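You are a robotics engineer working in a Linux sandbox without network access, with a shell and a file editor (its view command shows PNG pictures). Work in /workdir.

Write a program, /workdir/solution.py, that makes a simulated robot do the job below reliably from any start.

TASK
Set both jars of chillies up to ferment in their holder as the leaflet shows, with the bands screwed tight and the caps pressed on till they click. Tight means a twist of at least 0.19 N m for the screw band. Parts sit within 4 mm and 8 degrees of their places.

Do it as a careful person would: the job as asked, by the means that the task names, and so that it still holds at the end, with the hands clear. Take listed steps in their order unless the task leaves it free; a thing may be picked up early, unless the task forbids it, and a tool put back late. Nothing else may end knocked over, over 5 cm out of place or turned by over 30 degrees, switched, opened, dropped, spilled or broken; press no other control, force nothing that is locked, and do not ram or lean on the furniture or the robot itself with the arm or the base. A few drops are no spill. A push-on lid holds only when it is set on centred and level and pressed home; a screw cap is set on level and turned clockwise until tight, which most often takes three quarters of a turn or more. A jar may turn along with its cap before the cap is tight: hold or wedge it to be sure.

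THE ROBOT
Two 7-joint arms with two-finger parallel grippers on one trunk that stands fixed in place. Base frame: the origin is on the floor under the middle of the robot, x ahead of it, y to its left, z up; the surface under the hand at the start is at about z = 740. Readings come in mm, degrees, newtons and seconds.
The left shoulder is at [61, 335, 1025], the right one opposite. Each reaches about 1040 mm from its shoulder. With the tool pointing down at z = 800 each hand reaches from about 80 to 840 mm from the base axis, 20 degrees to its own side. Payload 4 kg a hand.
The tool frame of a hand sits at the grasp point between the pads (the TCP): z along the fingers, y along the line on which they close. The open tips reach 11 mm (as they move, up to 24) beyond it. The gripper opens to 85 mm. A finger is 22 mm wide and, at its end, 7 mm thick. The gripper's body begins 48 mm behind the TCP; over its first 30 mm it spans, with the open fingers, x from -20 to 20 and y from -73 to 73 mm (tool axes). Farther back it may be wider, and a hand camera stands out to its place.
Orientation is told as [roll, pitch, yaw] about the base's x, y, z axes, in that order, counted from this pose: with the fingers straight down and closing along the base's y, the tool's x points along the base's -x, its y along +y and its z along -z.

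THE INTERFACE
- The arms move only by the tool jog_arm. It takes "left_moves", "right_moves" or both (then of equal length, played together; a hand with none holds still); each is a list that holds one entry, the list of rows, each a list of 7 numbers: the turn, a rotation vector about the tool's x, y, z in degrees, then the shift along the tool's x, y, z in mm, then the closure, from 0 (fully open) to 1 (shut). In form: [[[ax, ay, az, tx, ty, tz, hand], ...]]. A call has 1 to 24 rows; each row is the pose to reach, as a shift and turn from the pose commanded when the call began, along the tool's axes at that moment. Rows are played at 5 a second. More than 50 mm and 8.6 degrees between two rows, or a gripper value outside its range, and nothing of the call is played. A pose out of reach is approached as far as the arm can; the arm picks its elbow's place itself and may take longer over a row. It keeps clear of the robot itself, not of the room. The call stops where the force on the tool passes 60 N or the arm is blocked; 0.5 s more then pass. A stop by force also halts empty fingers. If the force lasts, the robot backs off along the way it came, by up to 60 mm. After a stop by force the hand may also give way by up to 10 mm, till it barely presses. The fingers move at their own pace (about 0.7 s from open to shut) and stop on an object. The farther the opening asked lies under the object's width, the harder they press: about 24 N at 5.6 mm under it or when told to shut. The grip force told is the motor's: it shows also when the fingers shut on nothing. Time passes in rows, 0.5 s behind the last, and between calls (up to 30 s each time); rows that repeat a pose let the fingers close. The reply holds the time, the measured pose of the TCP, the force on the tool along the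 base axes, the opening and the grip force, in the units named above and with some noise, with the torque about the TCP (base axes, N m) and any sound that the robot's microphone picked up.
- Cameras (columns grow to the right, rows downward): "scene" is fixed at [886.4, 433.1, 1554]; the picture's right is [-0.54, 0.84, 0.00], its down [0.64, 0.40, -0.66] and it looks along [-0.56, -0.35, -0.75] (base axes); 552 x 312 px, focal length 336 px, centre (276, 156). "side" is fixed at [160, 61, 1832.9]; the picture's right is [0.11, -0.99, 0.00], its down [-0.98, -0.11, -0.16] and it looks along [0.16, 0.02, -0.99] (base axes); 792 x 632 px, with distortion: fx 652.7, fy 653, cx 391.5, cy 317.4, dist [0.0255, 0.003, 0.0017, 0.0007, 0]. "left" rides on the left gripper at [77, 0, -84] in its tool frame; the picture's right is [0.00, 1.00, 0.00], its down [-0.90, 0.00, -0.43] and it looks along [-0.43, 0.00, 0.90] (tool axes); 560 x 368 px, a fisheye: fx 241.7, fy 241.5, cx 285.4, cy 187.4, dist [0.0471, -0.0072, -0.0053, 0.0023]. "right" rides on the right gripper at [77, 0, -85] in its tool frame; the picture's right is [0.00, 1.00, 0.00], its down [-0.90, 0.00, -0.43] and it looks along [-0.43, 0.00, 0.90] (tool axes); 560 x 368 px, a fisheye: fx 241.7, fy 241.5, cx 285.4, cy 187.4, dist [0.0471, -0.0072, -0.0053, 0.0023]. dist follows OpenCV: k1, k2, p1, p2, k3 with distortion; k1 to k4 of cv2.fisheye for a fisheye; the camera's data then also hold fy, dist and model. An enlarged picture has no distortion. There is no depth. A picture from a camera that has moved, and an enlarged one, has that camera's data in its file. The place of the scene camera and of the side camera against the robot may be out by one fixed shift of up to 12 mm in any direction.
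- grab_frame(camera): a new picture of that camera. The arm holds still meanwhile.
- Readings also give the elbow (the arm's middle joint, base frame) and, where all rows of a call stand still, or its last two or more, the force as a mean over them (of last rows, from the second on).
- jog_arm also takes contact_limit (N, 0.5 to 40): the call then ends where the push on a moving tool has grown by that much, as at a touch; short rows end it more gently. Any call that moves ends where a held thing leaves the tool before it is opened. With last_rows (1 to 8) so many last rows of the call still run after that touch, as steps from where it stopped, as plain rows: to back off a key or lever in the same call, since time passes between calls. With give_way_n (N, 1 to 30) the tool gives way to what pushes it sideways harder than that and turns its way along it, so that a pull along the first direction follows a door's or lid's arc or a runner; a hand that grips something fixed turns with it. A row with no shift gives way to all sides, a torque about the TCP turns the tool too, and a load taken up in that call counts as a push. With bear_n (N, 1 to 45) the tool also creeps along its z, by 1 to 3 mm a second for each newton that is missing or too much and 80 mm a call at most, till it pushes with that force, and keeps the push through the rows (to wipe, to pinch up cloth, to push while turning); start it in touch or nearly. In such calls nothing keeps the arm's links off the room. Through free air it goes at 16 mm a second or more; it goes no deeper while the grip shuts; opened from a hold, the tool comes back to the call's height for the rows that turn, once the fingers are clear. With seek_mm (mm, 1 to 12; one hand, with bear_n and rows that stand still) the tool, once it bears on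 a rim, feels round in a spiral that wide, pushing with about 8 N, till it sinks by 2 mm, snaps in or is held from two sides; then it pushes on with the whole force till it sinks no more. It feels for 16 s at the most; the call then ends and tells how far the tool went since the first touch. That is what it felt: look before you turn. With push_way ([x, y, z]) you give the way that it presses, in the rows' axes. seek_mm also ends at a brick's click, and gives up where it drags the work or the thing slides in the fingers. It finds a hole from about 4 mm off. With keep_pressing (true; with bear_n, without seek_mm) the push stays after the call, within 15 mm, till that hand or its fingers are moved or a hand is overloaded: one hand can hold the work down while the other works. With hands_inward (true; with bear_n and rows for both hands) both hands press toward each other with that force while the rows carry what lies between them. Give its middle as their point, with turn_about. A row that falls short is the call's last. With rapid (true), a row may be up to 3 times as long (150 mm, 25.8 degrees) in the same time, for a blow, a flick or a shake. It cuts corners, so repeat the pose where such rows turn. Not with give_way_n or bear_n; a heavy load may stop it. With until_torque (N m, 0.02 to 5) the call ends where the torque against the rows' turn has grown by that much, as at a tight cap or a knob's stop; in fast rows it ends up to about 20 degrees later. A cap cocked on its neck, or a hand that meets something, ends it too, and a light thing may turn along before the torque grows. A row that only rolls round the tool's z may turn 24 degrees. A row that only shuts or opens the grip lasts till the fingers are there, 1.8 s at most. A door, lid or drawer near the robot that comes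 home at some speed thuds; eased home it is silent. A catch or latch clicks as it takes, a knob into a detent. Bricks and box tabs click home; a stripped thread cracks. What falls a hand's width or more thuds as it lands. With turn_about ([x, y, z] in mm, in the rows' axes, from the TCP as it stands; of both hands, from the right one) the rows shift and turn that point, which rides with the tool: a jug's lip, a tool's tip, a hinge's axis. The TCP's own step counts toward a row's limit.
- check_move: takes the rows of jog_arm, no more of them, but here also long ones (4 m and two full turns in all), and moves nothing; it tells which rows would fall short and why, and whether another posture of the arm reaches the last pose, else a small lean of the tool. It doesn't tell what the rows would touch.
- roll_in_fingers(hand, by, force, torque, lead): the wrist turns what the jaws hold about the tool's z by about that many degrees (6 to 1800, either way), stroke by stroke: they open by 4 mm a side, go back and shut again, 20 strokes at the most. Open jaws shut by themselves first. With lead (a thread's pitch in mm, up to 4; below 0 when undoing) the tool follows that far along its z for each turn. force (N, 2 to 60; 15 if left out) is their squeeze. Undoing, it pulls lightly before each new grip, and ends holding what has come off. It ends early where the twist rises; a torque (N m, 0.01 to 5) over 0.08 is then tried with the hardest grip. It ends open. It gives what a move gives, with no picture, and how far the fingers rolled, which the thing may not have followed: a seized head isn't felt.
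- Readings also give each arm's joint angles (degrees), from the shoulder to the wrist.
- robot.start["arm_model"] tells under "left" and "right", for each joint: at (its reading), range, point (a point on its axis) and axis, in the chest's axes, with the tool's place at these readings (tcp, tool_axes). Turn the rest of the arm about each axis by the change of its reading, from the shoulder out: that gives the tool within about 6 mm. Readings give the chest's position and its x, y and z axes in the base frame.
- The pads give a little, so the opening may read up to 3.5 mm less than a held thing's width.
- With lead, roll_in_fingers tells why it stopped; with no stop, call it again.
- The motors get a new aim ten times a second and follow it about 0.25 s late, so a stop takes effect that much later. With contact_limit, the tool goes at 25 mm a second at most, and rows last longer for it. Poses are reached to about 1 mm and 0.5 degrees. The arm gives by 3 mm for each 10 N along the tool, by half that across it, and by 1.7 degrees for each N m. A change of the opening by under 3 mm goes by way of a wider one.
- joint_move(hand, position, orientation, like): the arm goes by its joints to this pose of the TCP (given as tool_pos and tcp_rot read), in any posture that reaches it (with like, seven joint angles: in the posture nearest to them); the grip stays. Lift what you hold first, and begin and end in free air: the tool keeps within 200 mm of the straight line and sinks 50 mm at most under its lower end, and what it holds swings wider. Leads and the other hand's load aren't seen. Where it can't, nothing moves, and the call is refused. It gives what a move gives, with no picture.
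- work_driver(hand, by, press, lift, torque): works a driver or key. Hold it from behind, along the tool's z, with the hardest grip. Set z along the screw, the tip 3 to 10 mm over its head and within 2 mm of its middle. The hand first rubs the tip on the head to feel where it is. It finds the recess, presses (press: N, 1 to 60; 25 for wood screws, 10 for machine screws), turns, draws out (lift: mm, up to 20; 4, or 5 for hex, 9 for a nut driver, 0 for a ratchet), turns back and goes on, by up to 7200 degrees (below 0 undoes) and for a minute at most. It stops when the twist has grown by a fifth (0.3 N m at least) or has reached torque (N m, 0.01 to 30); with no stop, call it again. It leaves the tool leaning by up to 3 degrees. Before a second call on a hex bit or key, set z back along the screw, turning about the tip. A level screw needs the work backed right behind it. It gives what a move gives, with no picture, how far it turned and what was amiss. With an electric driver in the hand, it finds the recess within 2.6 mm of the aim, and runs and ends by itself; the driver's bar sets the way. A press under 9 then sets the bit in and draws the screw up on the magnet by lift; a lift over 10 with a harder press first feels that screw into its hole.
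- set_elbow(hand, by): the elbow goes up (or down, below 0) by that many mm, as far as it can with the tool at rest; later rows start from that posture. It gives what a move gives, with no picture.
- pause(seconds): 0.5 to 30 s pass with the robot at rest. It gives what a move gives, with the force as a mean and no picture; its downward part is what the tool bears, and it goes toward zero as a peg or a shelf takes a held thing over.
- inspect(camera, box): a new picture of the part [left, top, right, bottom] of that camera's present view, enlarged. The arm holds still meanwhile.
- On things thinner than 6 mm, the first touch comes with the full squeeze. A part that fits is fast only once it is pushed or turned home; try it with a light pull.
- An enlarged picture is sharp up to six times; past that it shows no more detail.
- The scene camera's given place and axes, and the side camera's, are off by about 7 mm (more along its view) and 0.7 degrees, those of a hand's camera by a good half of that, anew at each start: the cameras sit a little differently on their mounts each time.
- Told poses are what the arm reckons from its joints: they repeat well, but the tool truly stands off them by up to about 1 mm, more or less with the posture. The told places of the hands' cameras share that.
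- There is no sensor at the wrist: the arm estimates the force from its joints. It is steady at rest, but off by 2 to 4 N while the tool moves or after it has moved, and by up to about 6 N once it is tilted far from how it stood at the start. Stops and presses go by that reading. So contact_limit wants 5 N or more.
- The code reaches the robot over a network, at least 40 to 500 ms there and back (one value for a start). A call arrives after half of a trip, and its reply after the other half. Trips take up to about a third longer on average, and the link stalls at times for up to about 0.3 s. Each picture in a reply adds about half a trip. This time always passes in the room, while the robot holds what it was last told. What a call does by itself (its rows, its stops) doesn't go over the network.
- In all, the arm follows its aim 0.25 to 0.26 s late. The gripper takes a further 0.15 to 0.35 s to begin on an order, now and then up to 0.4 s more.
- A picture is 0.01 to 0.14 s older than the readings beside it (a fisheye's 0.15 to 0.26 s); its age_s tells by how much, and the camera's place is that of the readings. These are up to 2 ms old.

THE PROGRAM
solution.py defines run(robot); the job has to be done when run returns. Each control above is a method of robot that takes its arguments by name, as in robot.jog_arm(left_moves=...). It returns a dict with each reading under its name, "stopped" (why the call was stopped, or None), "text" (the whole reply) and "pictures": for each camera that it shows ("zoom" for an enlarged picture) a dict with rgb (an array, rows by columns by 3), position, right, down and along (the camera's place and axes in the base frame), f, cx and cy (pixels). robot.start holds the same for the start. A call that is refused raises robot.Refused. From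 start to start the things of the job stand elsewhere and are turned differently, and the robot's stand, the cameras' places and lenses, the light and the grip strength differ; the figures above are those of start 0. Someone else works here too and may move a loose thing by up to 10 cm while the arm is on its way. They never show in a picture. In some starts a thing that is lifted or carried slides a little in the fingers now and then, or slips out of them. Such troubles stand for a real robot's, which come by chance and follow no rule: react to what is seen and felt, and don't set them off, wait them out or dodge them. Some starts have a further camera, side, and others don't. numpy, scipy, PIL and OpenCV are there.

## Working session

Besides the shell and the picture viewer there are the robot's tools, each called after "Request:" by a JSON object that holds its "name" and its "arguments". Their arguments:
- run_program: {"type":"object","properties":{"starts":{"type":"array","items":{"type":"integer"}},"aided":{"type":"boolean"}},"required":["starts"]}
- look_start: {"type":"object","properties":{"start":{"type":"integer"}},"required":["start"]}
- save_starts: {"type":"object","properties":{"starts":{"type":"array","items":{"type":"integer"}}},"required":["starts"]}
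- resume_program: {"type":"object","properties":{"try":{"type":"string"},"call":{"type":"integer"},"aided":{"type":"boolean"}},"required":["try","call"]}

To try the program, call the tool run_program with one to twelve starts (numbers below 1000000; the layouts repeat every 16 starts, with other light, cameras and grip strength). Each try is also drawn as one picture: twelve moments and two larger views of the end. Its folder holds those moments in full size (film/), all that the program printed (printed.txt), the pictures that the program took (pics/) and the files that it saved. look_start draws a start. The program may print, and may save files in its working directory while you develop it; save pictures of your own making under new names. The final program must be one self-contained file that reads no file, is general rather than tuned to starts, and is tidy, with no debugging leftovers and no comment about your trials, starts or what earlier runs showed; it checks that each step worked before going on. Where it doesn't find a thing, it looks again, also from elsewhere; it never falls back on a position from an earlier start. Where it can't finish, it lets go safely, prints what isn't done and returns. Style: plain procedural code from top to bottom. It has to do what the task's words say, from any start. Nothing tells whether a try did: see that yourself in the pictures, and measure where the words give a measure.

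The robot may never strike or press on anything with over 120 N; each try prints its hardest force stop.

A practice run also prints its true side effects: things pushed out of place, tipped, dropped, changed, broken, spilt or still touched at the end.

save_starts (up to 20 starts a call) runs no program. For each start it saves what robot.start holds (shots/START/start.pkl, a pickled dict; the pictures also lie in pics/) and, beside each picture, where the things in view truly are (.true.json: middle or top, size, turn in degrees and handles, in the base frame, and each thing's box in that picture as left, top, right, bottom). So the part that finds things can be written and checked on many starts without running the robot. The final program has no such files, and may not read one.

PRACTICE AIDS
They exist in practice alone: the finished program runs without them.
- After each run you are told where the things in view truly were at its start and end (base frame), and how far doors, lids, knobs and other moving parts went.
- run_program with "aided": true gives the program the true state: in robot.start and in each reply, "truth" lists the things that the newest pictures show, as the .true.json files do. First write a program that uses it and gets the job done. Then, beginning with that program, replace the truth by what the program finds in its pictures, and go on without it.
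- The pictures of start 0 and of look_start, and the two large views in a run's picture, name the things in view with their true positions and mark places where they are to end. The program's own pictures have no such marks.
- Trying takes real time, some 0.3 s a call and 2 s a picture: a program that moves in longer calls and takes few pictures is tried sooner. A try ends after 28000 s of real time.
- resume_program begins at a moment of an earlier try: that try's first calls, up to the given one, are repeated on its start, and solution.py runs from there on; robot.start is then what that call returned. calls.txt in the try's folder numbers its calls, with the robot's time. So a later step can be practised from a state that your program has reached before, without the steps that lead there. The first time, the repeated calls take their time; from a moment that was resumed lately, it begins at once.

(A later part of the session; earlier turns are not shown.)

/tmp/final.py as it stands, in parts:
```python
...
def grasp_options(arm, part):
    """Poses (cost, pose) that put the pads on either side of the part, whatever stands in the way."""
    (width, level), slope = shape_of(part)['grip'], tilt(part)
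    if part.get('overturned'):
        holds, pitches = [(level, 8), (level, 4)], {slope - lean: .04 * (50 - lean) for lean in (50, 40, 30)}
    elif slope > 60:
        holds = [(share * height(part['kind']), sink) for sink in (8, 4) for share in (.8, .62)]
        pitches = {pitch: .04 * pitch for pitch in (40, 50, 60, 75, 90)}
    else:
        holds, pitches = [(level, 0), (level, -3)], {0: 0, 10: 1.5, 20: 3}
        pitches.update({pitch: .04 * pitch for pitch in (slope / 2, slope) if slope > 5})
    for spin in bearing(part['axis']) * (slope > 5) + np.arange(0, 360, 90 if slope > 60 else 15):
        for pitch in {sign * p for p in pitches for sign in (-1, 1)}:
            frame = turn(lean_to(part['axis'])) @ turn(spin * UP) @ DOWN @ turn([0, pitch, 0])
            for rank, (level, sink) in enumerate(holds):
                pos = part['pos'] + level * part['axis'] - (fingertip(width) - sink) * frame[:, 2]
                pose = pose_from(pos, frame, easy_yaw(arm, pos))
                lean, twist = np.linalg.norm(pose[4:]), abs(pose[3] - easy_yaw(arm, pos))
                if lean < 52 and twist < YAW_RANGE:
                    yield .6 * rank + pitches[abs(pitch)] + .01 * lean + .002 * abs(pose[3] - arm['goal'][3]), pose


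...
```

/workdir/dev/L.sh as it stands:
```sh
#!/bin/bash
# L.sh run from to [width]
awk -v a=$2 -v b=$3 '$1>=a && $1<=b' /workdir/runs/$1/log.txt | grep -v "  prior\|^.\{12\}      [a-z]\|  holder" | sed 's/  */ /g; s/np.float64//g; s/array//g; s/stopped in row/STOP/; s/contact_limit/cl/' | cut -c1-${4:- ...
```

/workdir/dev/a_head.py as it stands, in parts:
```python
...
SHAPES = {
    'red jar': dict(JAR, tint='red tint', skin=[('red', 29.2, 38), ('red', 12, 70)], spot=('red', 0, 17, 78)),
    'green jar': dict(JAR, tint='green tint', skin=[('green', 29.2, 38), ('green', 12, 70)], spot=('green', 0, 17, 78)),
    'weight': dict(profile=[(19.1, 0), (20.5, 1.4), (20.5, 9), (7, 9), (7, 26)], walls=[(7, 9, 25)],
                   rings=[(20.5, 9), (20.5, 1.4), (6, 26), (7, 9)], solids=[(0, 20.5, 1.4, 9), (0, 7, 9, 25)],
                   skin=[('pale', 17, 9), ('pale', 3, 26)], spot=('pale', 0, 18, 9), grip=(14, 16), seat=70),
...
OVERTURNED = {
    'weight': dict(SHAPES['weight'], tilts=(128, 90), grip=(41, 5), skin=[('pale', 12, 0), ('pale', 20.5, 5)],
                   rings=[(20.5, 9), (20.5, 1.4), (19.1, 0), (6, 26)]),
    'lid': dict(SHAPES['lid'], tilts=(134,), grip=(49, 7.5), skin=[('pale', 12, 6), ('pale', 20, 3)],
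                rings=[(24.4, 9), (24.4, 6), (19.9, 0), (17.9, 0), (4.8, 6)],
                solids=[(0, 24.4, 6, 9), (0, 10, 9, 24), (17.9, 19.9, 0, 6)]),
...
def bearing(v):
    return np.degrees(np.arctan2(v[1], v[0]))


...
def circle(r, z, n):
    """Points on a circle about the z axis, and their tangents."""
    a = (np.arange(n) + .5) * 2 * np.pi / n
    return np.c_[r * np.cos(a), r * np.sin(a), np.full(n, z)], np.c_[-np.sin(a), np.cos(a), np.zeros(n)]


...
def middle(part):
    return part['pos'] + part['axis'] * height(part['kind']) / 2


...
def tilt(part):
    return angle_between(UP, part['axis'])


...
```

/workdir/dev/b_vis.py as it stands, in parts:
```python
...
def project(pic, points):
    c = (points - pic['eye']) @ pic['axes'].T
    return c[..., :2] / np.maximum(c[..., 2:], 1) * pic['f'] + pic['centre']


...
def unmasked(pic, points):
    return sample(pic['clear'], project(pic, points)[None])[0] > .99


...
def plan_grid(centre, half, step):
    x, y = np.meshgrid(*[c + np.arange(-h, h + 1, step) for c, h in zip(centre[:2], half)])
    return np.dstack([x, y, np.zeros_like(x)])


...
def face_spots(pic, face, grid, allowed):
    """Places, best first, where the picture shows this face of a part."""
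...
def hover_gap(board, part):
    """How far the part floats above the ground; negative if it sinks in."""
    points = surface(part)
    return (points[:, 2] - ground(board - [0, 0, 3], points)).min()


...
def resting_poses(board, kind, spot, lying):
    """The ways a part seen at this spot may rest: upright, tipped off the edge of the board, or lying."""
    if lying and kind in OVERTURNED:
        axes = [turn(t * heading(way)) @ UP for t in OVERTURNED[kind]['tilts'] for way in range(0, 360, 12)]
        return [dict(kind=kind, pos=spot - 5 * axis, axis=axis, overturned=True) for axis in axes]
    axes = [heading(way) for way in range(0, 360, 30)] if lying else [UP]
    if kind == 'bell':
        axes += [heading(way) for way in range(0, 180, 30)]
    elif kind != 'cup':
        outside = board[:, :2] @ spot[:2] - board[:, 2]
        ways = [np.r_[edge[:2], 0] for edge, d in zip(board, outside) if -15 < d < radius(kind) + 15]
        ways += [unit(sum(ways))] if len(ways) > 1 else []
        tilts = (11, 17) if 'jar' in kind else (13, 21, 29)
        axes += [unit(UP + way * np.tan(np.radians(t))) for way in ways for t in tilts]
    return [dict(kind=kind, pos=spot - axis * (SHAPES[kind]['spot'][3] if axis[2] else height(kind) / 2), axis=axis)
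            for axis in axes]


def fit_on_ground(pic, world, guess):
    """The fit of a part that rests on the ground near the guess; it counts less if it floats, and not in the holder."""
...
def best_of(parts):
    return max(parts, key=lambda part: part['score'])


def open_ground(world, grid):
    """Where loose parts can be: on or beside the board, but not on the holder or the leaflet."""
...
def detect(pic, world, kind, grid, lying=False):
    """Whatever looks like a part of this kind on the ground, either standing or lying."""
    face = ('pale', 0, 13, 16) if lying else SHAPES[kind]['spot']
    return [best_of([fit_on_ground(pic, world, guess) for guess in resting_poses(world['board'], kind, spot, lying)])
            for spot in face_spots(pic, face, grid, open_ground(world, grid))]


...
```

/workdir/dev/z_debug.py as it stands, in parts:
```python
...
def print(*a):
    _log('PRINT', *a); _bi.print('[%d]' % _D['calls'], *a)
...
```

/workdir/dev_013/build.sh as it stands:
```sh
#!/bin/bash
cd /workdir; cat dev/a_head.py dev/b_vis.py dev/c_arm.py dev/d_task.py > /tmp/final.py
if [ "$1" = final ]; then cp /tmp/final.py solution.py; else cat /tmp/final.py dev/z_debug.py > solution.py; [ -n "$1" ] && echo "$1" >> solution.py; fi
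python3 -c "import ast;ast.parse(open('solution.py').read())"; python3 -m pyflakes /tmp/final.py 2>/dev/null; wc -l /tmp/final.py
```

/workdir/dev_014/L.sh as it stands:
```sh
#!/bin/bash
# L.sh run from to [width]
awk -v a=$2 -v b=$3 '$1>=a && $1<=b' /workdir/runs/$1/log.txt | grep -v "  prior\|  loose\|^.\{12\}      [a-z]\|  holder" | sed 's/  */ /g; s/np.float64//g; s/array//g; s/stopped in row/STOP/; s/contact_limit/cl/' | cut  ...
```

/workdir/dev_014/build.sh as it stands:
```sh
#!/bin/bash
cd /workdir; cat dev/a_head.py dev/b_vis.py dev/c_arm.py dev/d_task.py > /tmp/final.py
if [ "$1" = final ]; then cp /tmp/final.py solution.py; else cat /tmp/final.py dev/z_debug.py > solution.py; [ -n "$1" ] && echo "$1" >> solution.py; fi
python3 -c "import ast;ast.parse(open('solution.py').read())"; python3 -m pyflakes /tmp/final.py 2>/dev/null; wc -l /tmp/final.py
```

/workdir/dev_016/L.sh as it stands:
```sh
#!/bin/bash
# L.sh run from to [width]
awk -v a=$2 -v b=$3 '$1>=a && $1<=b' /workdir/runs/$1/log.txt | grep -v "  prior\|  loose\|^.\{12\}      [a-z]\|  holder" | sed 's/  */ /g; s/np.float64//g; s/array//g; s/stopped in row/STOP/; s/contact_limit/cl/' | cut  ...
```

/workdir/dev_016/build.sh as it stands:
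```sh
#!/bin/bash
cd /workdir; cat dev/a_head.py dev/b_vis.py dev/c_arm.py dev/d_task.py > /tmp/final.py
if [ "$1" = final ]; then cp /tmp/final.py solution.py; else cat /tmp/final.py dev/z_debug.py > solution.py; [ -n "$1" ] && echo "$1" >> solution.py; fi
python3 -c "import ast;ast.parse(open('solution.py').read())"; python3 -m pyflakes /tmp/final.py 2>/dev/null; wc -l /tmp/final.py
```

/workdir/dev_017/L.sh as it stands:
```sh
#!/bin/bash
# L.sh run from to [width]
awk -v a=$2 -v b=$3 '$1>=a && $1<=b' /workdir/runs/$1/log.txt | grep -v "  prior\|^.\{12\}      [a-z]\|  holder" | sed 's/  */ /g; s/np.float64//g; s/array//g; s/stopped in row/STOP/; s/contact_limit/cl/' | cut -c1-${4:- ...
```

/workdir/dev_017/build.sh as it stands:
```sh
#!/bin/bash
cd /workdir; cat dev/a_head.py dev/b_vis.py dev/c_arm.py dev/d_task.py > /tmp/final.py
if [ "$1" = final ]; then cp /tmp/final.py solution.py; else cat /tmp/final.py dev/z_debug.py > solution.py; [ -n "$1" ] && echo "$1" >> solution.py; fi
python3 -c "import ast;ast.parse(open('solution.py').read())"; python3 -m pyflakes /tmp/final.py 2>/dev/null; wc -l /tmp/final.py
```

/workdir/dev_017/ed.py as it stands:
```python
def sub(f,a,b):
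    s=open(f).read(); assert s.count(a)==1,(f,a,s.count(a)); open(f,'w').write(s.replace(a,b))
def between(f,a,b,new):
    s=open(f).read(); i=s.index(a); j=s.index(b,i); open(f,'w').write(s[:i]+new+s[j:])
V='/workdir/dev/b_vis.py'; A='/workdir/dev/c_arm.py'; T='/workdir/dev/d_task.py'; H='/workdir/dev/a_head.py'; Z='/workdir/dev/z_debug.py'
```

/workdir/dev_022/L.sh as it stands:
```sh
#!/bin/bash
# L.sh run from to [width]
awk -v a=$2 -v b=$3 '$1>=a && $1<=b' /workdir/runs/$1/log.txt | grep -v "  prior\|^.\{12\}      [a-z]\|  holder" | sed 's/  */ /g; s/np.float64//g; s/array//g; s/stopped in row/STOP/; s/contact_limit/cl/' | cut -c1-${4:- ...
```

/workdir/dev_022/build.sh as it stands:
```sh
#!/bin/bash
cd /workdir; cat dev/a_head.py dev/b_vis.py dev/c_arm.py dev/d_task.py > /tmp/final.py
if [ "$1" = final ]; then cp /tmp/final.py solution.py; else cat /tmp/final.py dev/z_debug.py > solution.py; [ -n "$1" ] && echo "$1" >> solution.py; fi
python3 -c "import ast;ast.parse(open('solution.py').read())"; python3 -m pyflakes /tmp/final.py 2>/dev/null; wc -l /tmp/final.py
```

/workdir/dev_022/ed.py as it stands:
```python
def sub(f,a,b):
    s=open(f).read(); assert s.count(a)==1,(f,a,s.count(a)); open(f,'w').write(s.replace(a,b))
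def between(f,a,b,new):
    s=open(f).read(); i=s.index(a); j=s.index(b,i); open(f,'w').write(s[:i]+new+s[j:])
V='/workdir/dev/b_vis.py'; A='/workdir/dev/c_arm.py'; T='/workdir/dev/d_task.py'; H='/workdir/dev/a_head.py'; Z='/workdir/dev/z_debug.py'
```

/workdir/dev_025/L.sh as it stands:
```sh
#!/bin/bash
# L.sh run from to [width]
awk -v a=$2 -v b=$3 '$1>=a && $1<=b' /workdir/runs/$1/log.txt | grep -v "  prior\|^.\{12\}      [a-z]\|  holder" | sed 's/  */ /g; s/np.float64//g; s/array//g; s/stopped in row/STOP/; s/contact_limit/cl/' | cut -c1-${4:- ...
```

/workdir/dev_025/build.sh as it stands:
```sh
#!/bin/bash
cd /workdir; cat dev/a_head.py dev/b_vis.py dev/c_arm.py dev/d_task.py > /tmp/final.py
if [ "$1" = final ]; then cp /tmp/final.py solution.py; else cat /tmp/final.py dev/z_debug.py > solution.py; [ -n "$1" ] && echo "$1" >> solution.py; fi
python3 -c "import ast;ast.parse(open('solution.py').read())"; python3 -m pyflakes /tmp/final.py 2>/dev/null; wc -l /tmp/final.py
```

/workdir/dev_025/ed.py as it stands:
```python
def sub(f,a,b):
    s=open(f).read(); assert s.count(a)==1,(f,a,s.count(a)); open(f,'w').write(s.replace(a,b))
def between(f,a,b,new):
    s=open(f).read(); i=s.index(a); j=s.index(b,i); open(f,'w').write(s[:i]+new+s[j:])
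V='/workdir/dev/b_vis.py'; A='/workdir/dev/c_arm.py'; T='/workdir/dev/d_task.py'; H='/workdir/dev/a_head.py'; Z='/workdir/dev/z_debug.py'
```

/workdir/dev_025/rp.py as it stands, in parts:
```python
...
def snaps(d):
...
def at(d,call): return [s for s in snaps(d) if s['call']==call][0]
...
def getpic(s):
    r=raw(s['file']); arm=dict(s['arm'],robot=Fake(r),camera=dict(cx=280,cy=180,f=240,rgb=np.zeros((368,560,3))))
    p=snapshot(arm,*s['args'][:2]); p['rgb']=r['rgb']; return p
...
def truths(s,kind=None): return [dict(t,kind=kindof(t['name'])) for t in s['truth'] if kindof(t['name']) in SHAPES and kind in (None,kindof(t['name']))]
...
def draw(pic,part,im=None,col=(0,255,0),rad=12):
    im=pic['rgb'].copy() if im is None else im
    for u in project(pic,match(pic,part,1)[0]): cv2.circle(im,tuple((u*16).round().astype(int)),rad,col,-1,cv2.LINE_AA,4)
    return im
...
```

View /tmp/m.png

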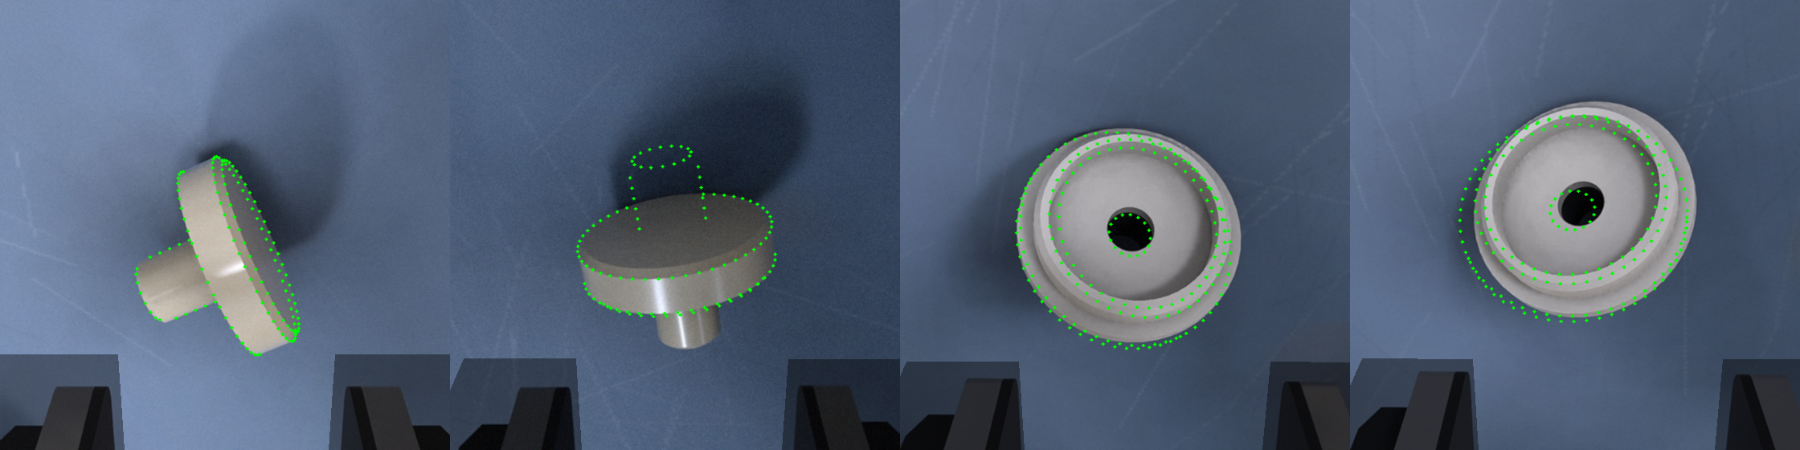

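```bash
cd /workdir; cat > /tmp/t2.py <<'E'
exec(open('/workdir/dev/rp.py').read())
for d,call,kind in (('029_start167',200,'weight'),('029_start144',202,'weight'),('029_start167',437,'lid'),('029_start167',447,'lid'),('029_start144',279,'lid')):
    s=at(d,call); pic=getpic(s); w=s['world']; grid=plan_grid(s['args'][0],(45,45),1.5)
    t=min(truths(s,kind),key=lambda t:np.linalg.norm(t['centre']-s['args'][0]))
    for face in (('pale',0,13,16),('pale',0,17,20),('pale',0,20,22)):
        S=face_spots(pic,face,grid,open_ground(w,grid))
        out=[]
        for spot in S:
            b=best_of([fit_on_ground(pic,w,g) for g in resting_poses(w['board'],kind,spot,True)]); out.append((spot-t['centre'],round(b['score'],2),middle(b)-t['centre']))
        print(call,face,out)
E
python3 /tmp/t2.py
```

```text
200 ('pale', 0, 13, 16) [(array([-4.7 , -4.47, -7.  ]), np.float64(0.85), array([-0.72, -1.23,  1.18]))]
200 ('pale', 0, 17, 20) [(array([-6.2 , -4.47, -3.  ]), np.float64(0.85), array([-0.72, -1.23,  1.17]))]
200 ('pale', 0, 20, 22) [(array([-0.2 , -5.97, -1.  ]), np.float64(0.85), array([-0.72, -1.23,  1.17]))]
202 ('pale', 0, 13, 16) [(array([-6.95, -2.6 , -7.  ]), np.float64(0.72), array([15.4 ,  2.51,  1.31]))]
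202 ('pale', 0, 17, 20) [(array([-2.45,  1.9 , -3.  ]), np.float64(0.72), array([15.37,  2.5 ,  1.27]))]
202 ('pale', 0, 20, 22) [(array([ 0.55,  1.9 , -1.  ]), np.float64(0.72), array([15.35,  2.5 ,  1.24]))]
437 ('pale', 0, 13, 16) [(array([ 4.43, 14.73, -2.  ]), np.float64(0.52), array([ 1.15, -0.43, -0.01]))]
437 ('pale', 0, 17, 20) [(array([-1.57, -9.27,  2.  ]), np.float64(0.93), array([-0.76, -0.66, -0.14]))]
437 ('pale', 0, 20, 22) [(array([-1.57, -3.27,  4.  ]), np.float64(0.93), array([-0.76, -0.66, -0.14])), (array([-1.57, -1.77,  4.  ]), np.float64(0.93), array([-0.75, -0.68, -0.11])), (array([-1.57, -0.27,  4.  ]), np.float64(0.93), array([-0.76, -0.66, -0.14]))]
447 ('pale', 0, 13, 16) [(array([13.01,  6.63, -2.  ]), np.float64(0.59), array([ 0.86, -1.41,  1.19]))]
447 ('pale', 0, 17, 20) [(array([ 7.01, -0.87,  2.  ]), np.float64(0.95), array([-2.03,  0.16, -0.41])), (array([-10.99,  -0.87,   2.  ]), np.float64(0.95), array([-2.03,  0.16, -0.41]))]
447 ('pale', 0, 20, 22) [(array([-0.49, -0.87,  4.  ]), np.float64(0.95), array([-2.03,  0.16, -0.41]))]
279 ('pale', 0, 13, 16) [(array([13.86,  0.26, -2.  ]), np.float64(0.93), array([-0.3 , -0.22,  0.44])), (array([-22.14,   1.76,  -2.  ]), np.float64(0.52), array([-3.72, -1.21, -0.66]))]
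279 ('pale', 0, 17, 20) [(array([ 7.86, -1.24,  2.  ]), np.float64(0.94), array([-0.3 , -0.22,  0.43])), (array([-17.64,   1.76,   2.  ]), np.float64(0.58), array([-3.81, -1.26, -1.15]))]
279 ('pale', 0, 20, 22) [(array([ 7.86, -1.24,  4.  ]), np.float64(0.94), array([-0.3 , -0.22,  0.42])), (array([-10.14,   0.26,   4.  ]), np.float64(0.94), array([-0.3 , -0.22,  0.43]))]
```

```bash
cd /workdir; cat > /tmp/t2.py <<'E'
exec(open('/workdir/dev/rp.py').read())
s=at('029_start144',202); kind='weight'; pic=getpic(s); w=s['world']; grid=plan_grid(s['args'][0],(45,45),1.5)
t=min(truths(s,kind),key=lambda t:np.linalg.norm(t['centre']-s['args'][0]))
spot=face_spots(pic,('pale',0,20,22),grid,open_ground(w,grid))[0]
F=sorted([fit_on_ground(pic,w,g) for g in resting_poses(w['board'],kind,spot,True)],key=lambda f:-f['score'])
ims=[]
for f in F[:12]: print(round(f['score'],2),round(f['edges'],2),round(f['colours'],2),round(tilt(f)),round(bearing(f['axis'])),middle(f)-t['centre'],hover_gap(w['board'],f))
g=min(F,key=lambda f:np.linalg.norm(middle(f)-t['centre'])+abs(tilt(f)-90)*.2); print(g)
cv2.imwrite('/tmp/m.png',np.hstack([cv2.resize(draw(pic,f,rad=24),(500,500)) for f in (F[0],g)])[:,:,::-1])
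E
python3 /tmp/t2.py
```

```text
0.72 0.75 1.0 89 8 [15.35  2.5   1.24] 0.5086011635750083
0.71 0.74 1.0 89 8 [15.39  2.51  1.3 ] 0.563500353967811
0.64 0.88 0.51 90 -172 [-0.62  0.23  0.59] 0.1018985040715279
0.63 0.88 0.51 90 -172 [-0.63  0.23  0.58] 0.09000070889749168
0.48 0.55 0.86 87 -3 [15.75  6.9   1.26] 0.31953238923904337
0.45 0.59 0.62 89 -68 [10.41 -4.19  1.01] 0.2457758368159375
0.44 0.52 0.82 131 -19 [ 3.11 -0.12 -6.83] -0.5990441475884154
0.43 0.51 0.84 130 9 [ 7.22  3.74 -6.65] -0.34043930367522535
0.43 0.5 0.85 127 -29 [ 1.78 -0.16 -7.21] -1.0203949044436058
0.43 0.5 0.84 89 -16 [ 9.16 -0.49  0.71] 0.22584361857343538
0.43 0.55 0.67 90 66 [ 9.47  1.3  -0.07] -0.5896519569801058
0.43 0.55 0.67 88 79 [8.49 5.41 1.  ] 0.06287940287256788
{'kind': 'weight', 'pos': array([ 456.24, -127.91,  770.61]), 'axis': array([-0.99, -0.14, -0.  ]), 'overturned': True, 'edges': np.float32(0.8797847), 'colours': np.float32(0.5078125), 'score': np.float64(0.6332751822471618)}
```

View /tmp/m.png

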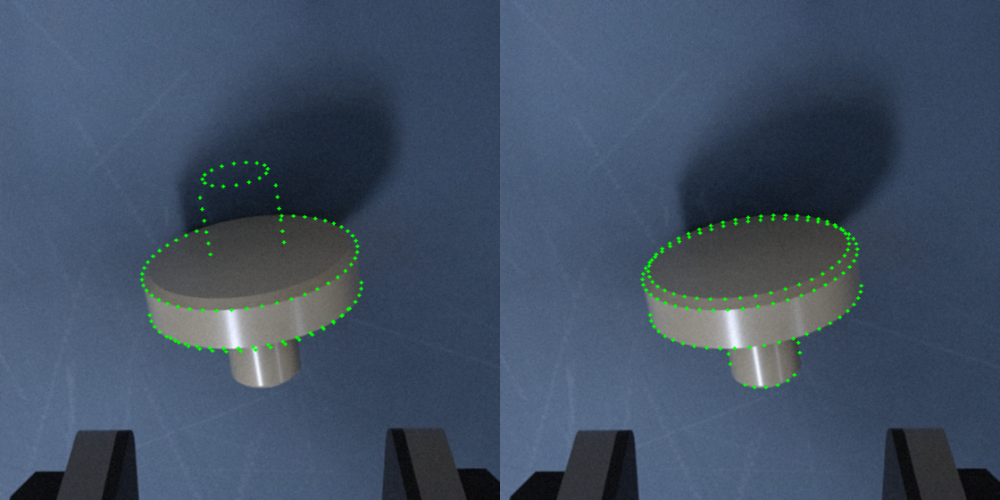

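```bash
cd /workdir; cat > /tmp/e.py <<'E'
exec(open('/workdir/dev/ed.py').read())
sub(H,"skin=[('pale', 12, 0), ('pale', 20.5, 5)],","skin=[('pale', 7, 20), ('pale', 20.5, 5)],")
sub(V,"for way in range(0, 360, 12)]","for way in range(0, 360, 20)]")
sub(V,"    face = ('pale', 0, 13, 16) if lying else SHAPES[kind]['spot']\n","    face = SHAPES[kind]['spot'] if not lying else ('pale', 0, 19, 21) if kind in OVERTURNED else ('pale', 0, 13, 16)\n")
E
python3 /tmp/e.py; cat > /tmp/t.py <<'E'
exec(open('/workdir/dev/rp.py').read())
for d in ('029_start167','029_start144','029_start149','029_start163'):
  S=snaps(d)
  for s in S:
    T=[t for t in truths(s) if t['kind'] in OVERTURNED and t['tilt']>60 and t['centre'][2]<790]
    if not T or not s['world'] or s['by'] not in ('measure','look_round'): continue
    pic=getpic(s); w=s['world']
    for t in T:
        c=np.array(t['centre']); 
        if s['by']=='measure' and np.hypot(*(c-s['args'][0])[:2])>30: continue
        if not unmasked(pic,c[None])[0]: continue
        t0=time.time(); F=detect(pic,w,t['kind'],plan_grid(c,(45,45),1.5),lying=True)
        if not F: print(d,s['call'],'none'); continue
        b=best_of(F); print(d,s['call'],s['by'],t['kind'],t['tilt'],'fit tilt %.0f score %.2f'%(tilt(b),b['score']),middle(b)-c,'%.1fs'%(time.time()-t0))
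E
python3 /tmp/t.py; ls runs/026_start163 runs/026_start163/pics | head -20; cat runs/026_start163/printed.txt
```

```text
029_start167 200 measure weight 90 fit tilt 90 score 0.85 [-0.72 -1.23  1.17] 1.0s
029_start167 201 look_round weight 90 fit tilt 91 score 0.77 [-1.57 -1.75 -0.15] 0.9s
029_start167 437 measure lid 135 fit tilt 135 score 0.93 [-0.75 -0.65 -0.15] 0.7s
029_start167 438 look_round lid 135 fit tilt 135 score 0.90 [-1.55  0.64 -0.3 ] 1.1s
029_start167 447 measure lid 135 fit tilt 135 score 0.95 [-2.03  0.17 -0.4 ] 0.7s
029_start167 448 look_round lid 135 fit tilt 137 score 0.92 [-2.49  0.82 -0.35] 1.2s
029_start167 451 measure lid 135 fit tilt 135 score 0.94 [-2.02  0.13 -0.46] 1.2s
029_start167 452 look_round lid 135 fit tilt 135 score 0.85 [-1.    0.35 -0.89] 1.1s
029_start144 202 measure weight 90 fit tilt 90 score 0.84 [-0.63  0.23  0.58] 1.0s
029_start144 203 look_round weight 90 fit tilt 90 score 0.88 [-1.06 -0.03 -0.05] 0.9s
029_start144 258 look_round lid 135 fit tilt 134 score 0.78 [-14.23 -53.65   1.05] 2.1s
029_start144 279 measure lid 135 fit tilt 135 score 0.94 [-0.29 -0.22  0.44] 1.3s
029_start144 280 look_round lid 135 fit tilt 135 score 0.83 [-2.69 -0.32 -1.24] 1.2s
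029_start144 281 measure lid 135 fit tilt 135 score 0.93 [-0.28 -0.12  0.32] 1.3s
029_start144 285 measure lid 135 fit tilt 135 score 0.89 [ 0.06 -0.67  0.52] 0.6s
029_start144 286 look_round lid 135 fit tilt 137 score 0.80 [ 0.07 -0.99  0.8 ] 0.6s
029_start163 154 look_round weight 130 fit tilt 124 score 0.92 [  2.19 -31.01   1.25] 1.8s
runs/026_start163:
calls.txt
film
film.png
pics
printed.txt
solution.py

runs/026_start163/pics:
000_left.json
000_left.png
000_right.json
000_right.png
000_scene.json
000_scene.png
000_side.json
000_side.png
005_zoom.json
005_zoom.png
008_zoom.json
red jar: the weight slipped out of the fingers
red jar: the weight is handed over by way of the board
Not done: green jar: the weight and all after it are not in place
```

```bash
cd /workdir; cat > /tmp/t2.py <<'E'
exec(open('/workdir/dev/rp.py').read())
ims=[]
for d,call,kind in (('029_start144',258,'lid'),('029_start163',154,'weight')):
    s=at(d,call); pic=getpic(s); w=s['world']
    t=[t for t in truths(s,kind) if t['tilt']>60][0]; c=np.array(t['centre']); print(t, project(pic,c[None]), pic['rgb'].shape)
    F=detect(pic,w,kind,plan_grid(c,(45,45),1.5),lying=True); b=best_of(F); print(b)
    im=draw(pic,b,rad=10); u=project(pic,c[None])[0].astype(int); cv2.circle(im,tuple(u),4,(255,0,0),-1); ims.append(cv2.resize(im,(800,600)))
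cv2.imwrite('/tmp/m.png',np.hstack(ims)[:,:,::-1])
E
python3 /tmp/t2.py
```

```text
{'name': 'grommet lid', 'centre': [308.0, -265.0, 765.0], 'size': [49.0, 49.0, 24.0], 'yaw': 157.0, 'tilt': 135, 'foot_top_z': [734.0, 796.0], 'kind': 'lid'} [[388.97 308.72]] (560, 560, 3)
{'kind': 'lid', 'pos': array([ 285.23, -319.98,  774.37]), 'axis': array([ 0.71,  0.11, -0.69]), 'overturned': True, 'edges': np.float32(0.82526916), 'colours': np.float32(0.9528351), 'score': np.float64(0.7758072924613952)}
{'name': 'pickling weight', 'centre': [524.0, -175.0, 763.0], 'size': [41.0, 41.0, 26.0], 'yaw': 168.0, 'tilt': 130, 'foot_top_z': [733.0, 793.0], 'kind': 'weight'} [[289.95 316.39]] (560, 560, 3)
{'kind': 'weight', 'pos': array([ 517.58, -199.58,  771.57]), 'axis': array([ 0.66, -0.49, -0.56]), 'overturned': True, 'edges': np.float32(0.9705882), 'colours': np.float32(0.9609375), 'score': np.float64(0.9216314268112182)}
```

View /tmp/m.png

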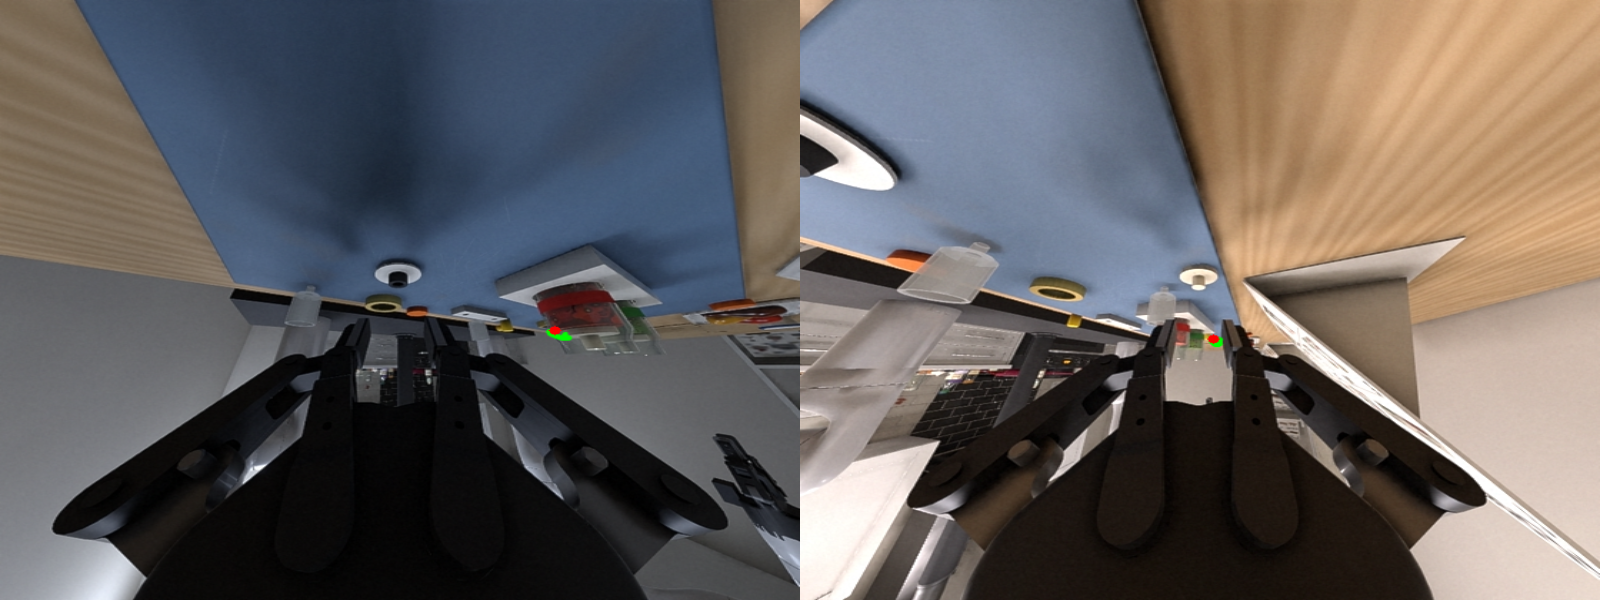

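```bash
cd /workdir; dev/build.sh "_TOPPLE, _STOP = ['weight','lid'], True"
```

```text
1621 /tmp/final.py
```

Request:
{"name": "run_program", "arguments": {"starts": [163,167,144,149], "aided": true}}

```text
start 163: the program ran to its end; ended at 511 s after 350 calls; force stops 0; side effects: none; picture: runs/030_start163/film.png
truly, at the start (base frame, mm): red chilli jar middle [657.0, 444.0, 795.0], turned 171.0 degrees; pickling weight middle [603.0, 349.0, 763.0], turned -76.0 degrees; grommet lid middle [472.0, 525.0, 762.0], turned 118.0 degrees; airlock cup middle [439.0, 447.0, 783.0], turned 167.0 degrees; airlock bell middle [290.0, 208.0, 758.0], turned 63.0 degrees; green chilli jar middle [592.0, -24.0, 800.0], turned -105.0 degrees; pickling weight middle [530.0, -228.0, 760.0], turned 43.0 degrees; grommet lid middle [373.0, -63.0, 762.0], turned 156.0 degrees; airlock cup middle [548.0, 318.0, 783.0], turned -170.0 degrees; airlock bell middle [529.0, -25.0, 768.0], turned 80.0 degrees; screw band middle [421.0, 357.0, 758.0], turned -16.0 degrees; airlock cap middle [355.0, 442.0, 756.0], turned 38.0 degrees; screw band middle [397.0, -203.0, 758.0], turned -23.0 degrees; airlock cap middle [638.0, -147.0, 753.0], turned -111.0 degrees; jar holder middle [520.0, 160.0, 765.0], turned -90.0 degrees; blue prep board middle [470.0, 160.0, 753.0], turned -90.0 degrees
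truly, at the end (base frame, mm): red chilli jar middle [519.0, 215.0, 812.0], turned 169.0 degrees; pickling weight middle [520.0, 215.0, 845.0], turned 168.0 degrees; grommet lid middle [520.0, 215.0, 868.0], turned 149.0 degrees; airlock cup middle [439.0, 447.0, 783.0], turned 167.0 degrees; airlock bell middle [290.0, 208.0, 758.0], turned 63.0 degrees; green chilli jar middle [520.0, 105.0, 812.0], turned 165.0 degrees; pickling weight middle [520.0, 106.0, 845.0], turned -11.0 degrees; grommet lid middle [521.0, 105.0, 868.0], turned -159.0 degrees; airlock cup middle [548.0, 318.0, 783.0], turned -170.0 degrees; airlock bell middle [529.0, -25.0, 768.0], turned 80.0 degrees; screw band middle [421.0, 357.0, 758.0], turned -16.0 degrees; airlock cap middle [355.0, 442.0, 756.0], turned 38.0 degrees; screw band middle [397.0, -203.0, 758.0], turned -23.0 degrees; airlock cap middle [638.0, -147.0, 753.0], turned -111.0 degrees; jar holder middle [520.0, 160.0, 765.0], turned -90.0 degrees; blue prep board middle [470.0, 160.0, 753.0], turned -90.0 degrees
[161] While getting clear: the weight cannot be turned upright
[216] green jar: the weight had fallen over and is stood up on the board
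[276] While getting clear: the lid cannot be turned upright
[304] green jar: the lid had fallen over and is stood up on the board

start 167: the program ran to its end; ended at 646 s after 416 calls; force stops 0; side effects: none; picture: runs/030_start167/film.png
truly, at the start (base frame, mm): red chilli jar middle [286.0, 260.0, 795.0], turned 72.0 degrees; pickling weight middle [386.0, 132.0, 763.0], turned 163.0 degrees; grommet lid middle [523.0, 336.0, 762.0], turned 1.0 degrees; airlock cup middle [616.0, 45.0, 783.0], turned -19.0 degrees; airlock bell middle [328.0, -148.0, 768.0], turned -27.0 degrees; green chilli jar middle [546.0, -395.0, 800.0], turned -146.0 degrees; pickling weight middle [429.0, -74.0, 763.0], turned -9.0 degrees; grommet lid middle [574.0, -282.0, 762.0], turned 162.0 degrees; airlock cup middle [313.0, 69.0, 783.0], turned -57.0 degrees; airlock bell middle [312.0, -272.0, 768.0], turned 12.0 degrees; screw band middle [560.0, 243.0, 758.0], turned 116.0 degrees; airlock cap middle [419.0, 287.0, 756.0], turned -154.0 degrees; screw band middle [391.0, -260.0, 758.0], turned -78.0 degrees; airlock cap middle [318.0, -335.0, 756.0], turned -70.0 degrees; jar holder middle [520.0, -40.0, 765.0], turned -90.0 degrees; blue prep board middle [470.0, -40.0, 753.0], turned -90.0 degrees
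truly, at the end (base frame, mm): red chilli jar middle [519.0, 15.0, 812.0], turned 173.0 degrees; pickling weight middle [521.0, 14.0, 845.0], turned 125.0 degrees; grommet lid middle [520.0, 15.0, 868.0], turned 22.0 degrees; airlock cup middle [616.0, 45.0, 783.0], turned -19.0 degrees; airlock bell middle [328.0, -148.0, 768.0], turned -27.0 degrees; green chilli jar middle [521.0, -95.0, 812.0], turned 125.0 degrees; pickling weight middle [520.0, -95.0, 845.0], turned -124.0 degrees; grommet lid middle [520.0, -95.0, 868.0], turned -160.0 degrees; airlock cup middle [313.0, 69.0, 783.0], turned -57.0 degrees; airlock bell middle [312.0, -272.0, 768.0], turned 12.0 degrees; screw band middle [560.0, 243.0, 758.0], turned 116.0 degrees; airlock cap middle [419.0, 287.0, 756.0], turned -154.0 degrees; screw band middle [390.0, -259.0, 758.0], turned -78.0 degrees; airlock cap middle [318.0, -335.0, 756.0], turned -70.0 degrees; jar holder middle [520.0, -40.0, 765.0], turned -90.0 degrees; blue prep board middle [470.0, -40.0, 753.0], turned -90.0 degrees
[198] red jar: the weight had fallen over and is stood up on the board
[252] green jar: the weight had fallen over and is stood up on the board
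[340] green jar: the lid had fallen over and is stood up on the board
[367] red jar: no clear grasp of the lid was found
[371] red jar: no clear grasp of the lid was found
[394] red jar: the lid had fallen over and is stood up on the board

start 144: the program ran to its end; ended at 589 s after 372 calls; force stops 0; side effects: none; picture: runs/030_start144/film.png
truly, at the start (base frame, mm): red chilli jar middle [574.0, 419.0, 800.0], turned -80.0 degrees; pickling weight middle [516.0, 245.0, 763.0], turned -114.0 degrees; grommet lid middle [392.0, 280.0, 762.0], turned 71.0 degrees; airlock cup middle [296.0, 355.0, 783.0], turned 150.0 degrees; airlock bell middle [302.0, -46.0, 768.0], turned 36.0 degrees; green chilli jar middle [547.0, -173.0, 800.0], turned -94.0 degrees; pickling weight middle [242.0, -85.0, 758.0], turned -125.0 degrees; grommet lid middle [302.0, -276.0, 762.0], turned -58.0 degrees; airlock cup middle [291.0, 38.0, 783.0], turned 103.0 degrees; airlock bell middle [238.0, -145.0, 750.0], turned 89.0 degrees; screw band middle [292.0, 249.0, 758.0], turned -12.0 degrees; airlock cap middle [275.0, 174.0, 756.0], turned 75.0 degrees; screw band middle [341.0, -168.0, 758.0], turned 38.0 degrees; airlock cap middle [564.0, -264.0, 756.0], turned -38.0 degrees; jar holder middle [470.0, 60.0, 765.0], turned -90.0 degrees; blue prep board middle [420.0, 60.0, 753.0], turned -90.0 degrees
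truly, at the end (base frame, mm): red chilli jar middle [471.0, 115.0, 812.0], turned -170.0 degrees; pickling weight middle [470.0, 116.0, 845.0], turned 12.0 degrees; grommet lid middle [393.0, 282.0, 765.0], turned 168.0 degrees; airlock cup middle [296.0, 355.0, 783.0], turned 150.0 degrees; airlock bell middle [302.0, -46.0, 768.0], turned 36.0 degrees; green chilli jar middle [470.0, 5.0, 812.0], turned 17.0 degrees; pickling weight middle [470.0, 5.0, 845.0], turned -124.0 degrees; grommet lid middle [469.0, 5.0, 868.0], turned 112.0 degrees; airlock cup middle [291.0, 38.0, 783.0], turned 103.0 degrees; airlock bell middle [238.0, -145.0, 750.0], turned 89.0 degrees; screw band middle [292.0, 249.0, 758.0], turned -12.0 degrees; airlock cap middle [275.0, 174.0, 756.0], turned 75.0 degrees; screw band middle [341.0, -168.0, 758.0], turned 38.0 degrees; airlock cap middle [564.0, -264.0, 756.0], turned -38.0 degrees; jar holder middle [470.0, 60.0, 765.0], turned -90.0 degrees; blue prep board middle [420.0, 60.0, 753.0], turned -90.0 degrees
[187] red jar: the weight had fallen over and is stood up on the board
[296] green jar: the lid had fallen over and is stood up on the board
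[327] red jar: no clear grasp of the lid was found
[331] red jar: no clear grasp of the lid was found
[335] red jar: no clear grasp of the lid was found
[339] red jar: no clear grasp of the lid was found
[343] red jar: no clear grasp of the lid was found
[347] red jar: no clear grasp of the lid was found
[351] red jar: no clear grasp of the lid was found
[355] red jar: no clear grasp of the lid was found
[359] red jar: no clear grasp of the lid was found
[363] red jar: no clear grasp of the lid was found
[367] red jar: no clear grasp of the lid was found
[371] red jar: no clear grasp of the lid was found

start 149: the program ran to its end; ended at 565 s after 377 calls; force stops 0; side effects: none; picture: runs/030_start149/film.png
truly, at the start (base frame, mm): red chilli jar middle [642.0, 344.0, 800.0], turned -26.0 degrees; pickling weight middle [675.0, 457.0, 763.0], turned 107.0 degrees; grommet lid middle [361.0, 144.0, 762.0], turned -95.0 degrees; airlock cup middle [475.0, 265.0, 783.0], turned -99.0 degrees; airlock bell middle [669.0, 164.0, 768.0], turned 19.0 degrees; green chilli jar middle [634.0, -40.0, 800.0], turned 144.0 degrees; pickling weight middle [630.0, -159.0, 763.0], turned 165.0 degrees; grommet lid middle [537.0, 6.0, 762.0], turned 17.0 degrees; airlock cup middle [349.0, 287.0, 773.0], turned -154.0 degrees; airlock bell middle [345.0, 213.0, 758.0], turned 62.0 degrees; screw band middle [405.0, 398.0, 758.0], turned 124.0 degrees; airlock cap middle [489.0, 363.0, 756.0], turned 28.0 degrees; screw band middle [420.0, -73.0, 758.0], turned 164.0 degrees; airlock cap middle [421.0, -192.0, 756.0], turned -127.0 degrees; jar holder middle [570.0, 160.0, 765.0], turned -90.0 degrees; blue prep board middle [520.0, 160.0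, 753.0], turned -90.0 degrees
truly, at the end (base frame, mm): red chilli jar middle [570.0, 215.0, 812.0], turned -26.0 degrees; pickling weight middle [570.0, 215.0, 845.0], turned -169.0 degrees; grommet lid middle [570.0, 215.0, 868.0], turned -153.0 degrees; airlock cup middle [475.0, 265.0, 783.0], turned -99.0 degrees; airlock bell middle [669.0, 164.0, 768.0], turned 19.0 degrees; green chilli jar middle [570.0, 105.0, 812.0], turned 53.0 degrees; pickling weight middle [570.0, 105.0, 845.0], turned 58.0 degrees; grommet lid middle [571.0, 105.0, 868.0], turned 62.0 degrees; airlock cup middle [349.0, 287.0, 773.0], turned -154.0 degrees; airlock bell middle [345.0, 213.0, 758.0], turned 62.0 degrees; screw band middle [405.0, 398.0, 758.0], turned 124.0 degrees; airlock cap middle [489.0, 363.0, 756.0], turned 28.0 degrees; screw band middle [420.0, -73.0, 758.0], turned 164.0 degrees; airlock cap middle [421.0, -192.0, 756.0], turned -127.0 degrees; jar holder middle [570.0, 160.0, 765.0], turned -90.0 degrees; blue prep board middle [520.0, 160.0, 753.0], turned -90.0 degrees
[183] red jar: the weight had fallen over and is stood up on the board
[230] green jar: the weight had fallen over and is stood up on the board
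[311] green jar: the lid had fallen over and is stood up on the board
[356] red jar: the lid had fallen over and is stood up on the board
```

```bash
cd /workdir; dev/L.sh 030_start144 318 336 260; dev/L.sh 030_start167 360 385 260 | grep -v " mv "
```

```text
 318 527.0 mv r [464.8 5.8 926.8 -0.3 0.1 -10.4] e [0. 0.6 0.3] F [0.3, -1.1, 0.8] Tz -0.03 w 33.6 
 319 528.8 mv r [484.1 5.5 947.7 -0.2 0.2 -0.1] e [-0.5 -0. -0.8] F [0.2, -1.5, 1.2] Tz -0.09 w 33.6 
 320 528.8 PLACED lid [468.9 5.6 856.2] tilt 0.1 score 0.90 | err [-0.1 0.6 0.2] tilt 0 yaw 112.0 shift [-0.5 0. 0.2]
 320 528.8 ===== red jar lid
 321 532.3 mv r [ 431.1 -320.4 1080. -57.5 -0.1 0.1] e [ 1.1 -0.4 0. ] F [1.9, -1.8, 1.7] Tz -0.06 w 33.6 {'rough': True} 
 323 539.6 mv r [ 429.7 -471.4 1080.7 -177.6 0.1 -0.4] e [-0.3 -1.4 0.7] F [-1.6, -0.1, 0.6] Tz -0.02 w 33.6 {'rough': True} 
 324 539.6 grasp (([ 399.2, 280.8, 785.8, -180. , 0. , -0. , 0. ]), 38) cpu 0.3
 325 543.2 mv l [ 398.6 280.7 858.2 -180.1 0.1 -0. ] e [-0.6 -0.1 0.2] F [0.6, 0.6, -1.0] Tz -0.05 w 37.5 
 326 543.2 MEAS lid 1.00 tilt 0 -> e 0.98 c 0.84 lid [401.4 285.2 773.3] tilt 134.7 score 0.87 | err [ 0.3 0.5 -0.2] tilt 135 yaw 168.0
 327 543.2 loose 9 of 9 cpu 0.4
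 327 543.2 CLOSE lid [401.4 285.2 773.3] tilt 134.8 score 0.90 | err [ 0.3 0.5 -0.2] tilt 135 yaw 168.0 cpu 1.2
 327 543.2 grasp None cpu 0.0
 327 543.2 PRINT red jar: no clear grasp of the lid was found
 328 546.0 mv l [ 398.6 280.8 898.1 -180.1 0.1 -0.1] e [-0.4 0. 0. ] F [1.2, 0.2, -1.2] Tz -0.19 w 38.0 {'rough': True} 
 328 546.0 grasp None cpu 0.0
 329 547.7 mv l [ 390.8 279.9 875.8 -180.1 0.1 -0. ] e [ 0.1 0.1 -0. ] F [-0.2, -0.1, 0.3] Tz 0.03 w 37.5 
 330 547.7 MEAS lid 1.00 tilt 135 -> e 0.98 c 1.00 lid [401.4 285.3 773.4] tilt 134.8 score 0.95 | err [ 0.3 0.5 -0. ] tilt 135 yaw 168.0
 331 547.7 loose 9 of 9 cpu 0.4
 331 547.7 CLOSE lid [401.4 285.3 773.4] tilt 134.8 score 0.98 | err [ 0.3 0.5 -0. ] tilt 135 yaw 168.0 cpu 0.5
 331 547.7 grasp None cpu 0.0
 331 547.7 PRINT red jar: no clear grasp of the lid was found
 332 549.8 mv l [ 390.5 279.7 915.7 -180.1 0.1 -0.1] e [-0.2 -0.1 -0.1] F [0.4, 0.3, -0.2] Tz -0.01 w 38.0 {'rough': True} 
 332 549.8 grasp None cpu 0.0
 333 551.5 mv l [ 390.5 279.7 875.7 -180.1 0.1 -0. ] e [-0.1 -0.1 -0.3] F [0.1, 0.2, -0.7] Tz 0.03 w 37.5 
 334 551.5 MEAS lid 1.00 tilt 135 -> e 0.98 c 1.00 lid [401.3 285.3 773.5] tilt 134.8 score 0.95 | err [0.2 0.6 0. ] tilt 135 yaw 168.0
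 335 551.5 loose 9 of 9 cpu 0.9
 335 551.5 CLOSE lid [401.3 285.3 773.5] tilt 134.8 score 0.98 | err [0.2 0.6 0. ] tilt 135 yaw 168.0 cpu 1.0
 335 551.5 grasp None cpu 0.0
 335 551.5 PRINT red jar: no clear grasp of the lid was found
 336 554.1 mv l [ 391. 279.4 915.9 -180.1 0.1 -0.1] e [ 0.4 -0.4 -0. ] F [0.1, -0.1, 0.1] Tz -0.18 w 38.0 {'rough': True} 
 336 554.1 grasp None cpu 0.0
 361 563.3 PLACED lid [520. -95.9 856.5] tilt 0.1 score 0.95 | err [ 0. -0.9 0.5] tilt 0 yaw -160.0 shift [ 0.1 -0. 0.5]
 361 563.3 ===== red jar lid
 364 568.6 grasp (([ 460.2, 189. , 785.8, -180. , 0. , -0. , 0. ]), 38) cpu 0.5
 366 573.0 MEAS lid 1.00 tilt 0 -> e 0.99 c 1.00 lid [460.7 185.6 773.3] tilt 134.7 score 0.96 | err [-1. 0.4 -0.2] tilt 135 yaw 124.0
 367 573.0 loose 9 of 9 cpu 0.3
 367 573.0 CLOSE lid [460.7 185.6 773.3] tilt 134.7 score 0.99 | err [-1. 0.4 -0.2] tilt 135 yaw 124.0 cpu 1.2
 367 573.0 grasp None cpu 0.0
 367 573.0 PRINT red jar: no clear grasp of the lid was found
 368 575.9 grasp None cpu 0.0
 370 577.5 MEAS lid 1.00 tilt 135 -> e 0.99 c 1.00 lid [460.7 185.5 773.7] tilt 134.4 score 0.96 | err [-1. 0.2 0.3] tilt 135 yaw 124.0
 371 577.5 loose 9 of 9 cpu 0.2
 371 577.5 CLOSE lid [460.7 185.5 773.7] tilt 134.4 score 0.99 | err [-1. 0.2 0.3] tilt 135 yaw 124.0 cpu 0.5
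 371 577.5 grasp None cpu 0.0
 371 577.5 PRINT red jar: no clear grasp of the lid was found
 375 584.2 CHECK right hand would fall short: row 15, 16, 17, 18, 19, 20, 21, 22, 23, 24 (row 15: the arm would meet the other arm; short by 14.0 mm and 1.0 degrees; another posture of the arm reaches the last pose)
 376 584.2 grasp (([ 448.3, 191.5, 778.4, -206. , -17.6, -35.9, 0. ]), 67) cpu 0.1
 378 590.4 MEAS lid 1.00 tilt 134 -> e 0.96 c 1.00 lid [462.4 184.5 773.7] tilt 134.8 score 0.93 | err [ 0.8 -0.8 0.2] tilt 135 yaw 124.0
 379 590.4 loose 9 of 9 cpu 0.4
 379 590.4 CLOSE lid [462.4 184.5 773.7] tilt 134.8 score 0.96 | err [ 0.8 -0.8 0.3] tilt 135 yaw 124.0 cpu 0.5
 380 590.4 grasp (([ 448.6, 191.1, 776.8, -205.6, -21.6, -45.1, 0. ]), 67) cpu 0.0
```

```bash
cd /workdir; cat > /tmp/e.py <<'E'
exec(open('/workdir/dev/ed.py').read())
sub(T,"for lean in (50, 40, 30)}","for lean in (50, 40, 30, 15)}")
E
python3 /tmp/e.py; dev/build.sh "_TOPPLE, _STOP = ['weight','lid'], True"; awk 'length>120' /tmp/final.py
```

```text
1621 /tmp/final.py
```

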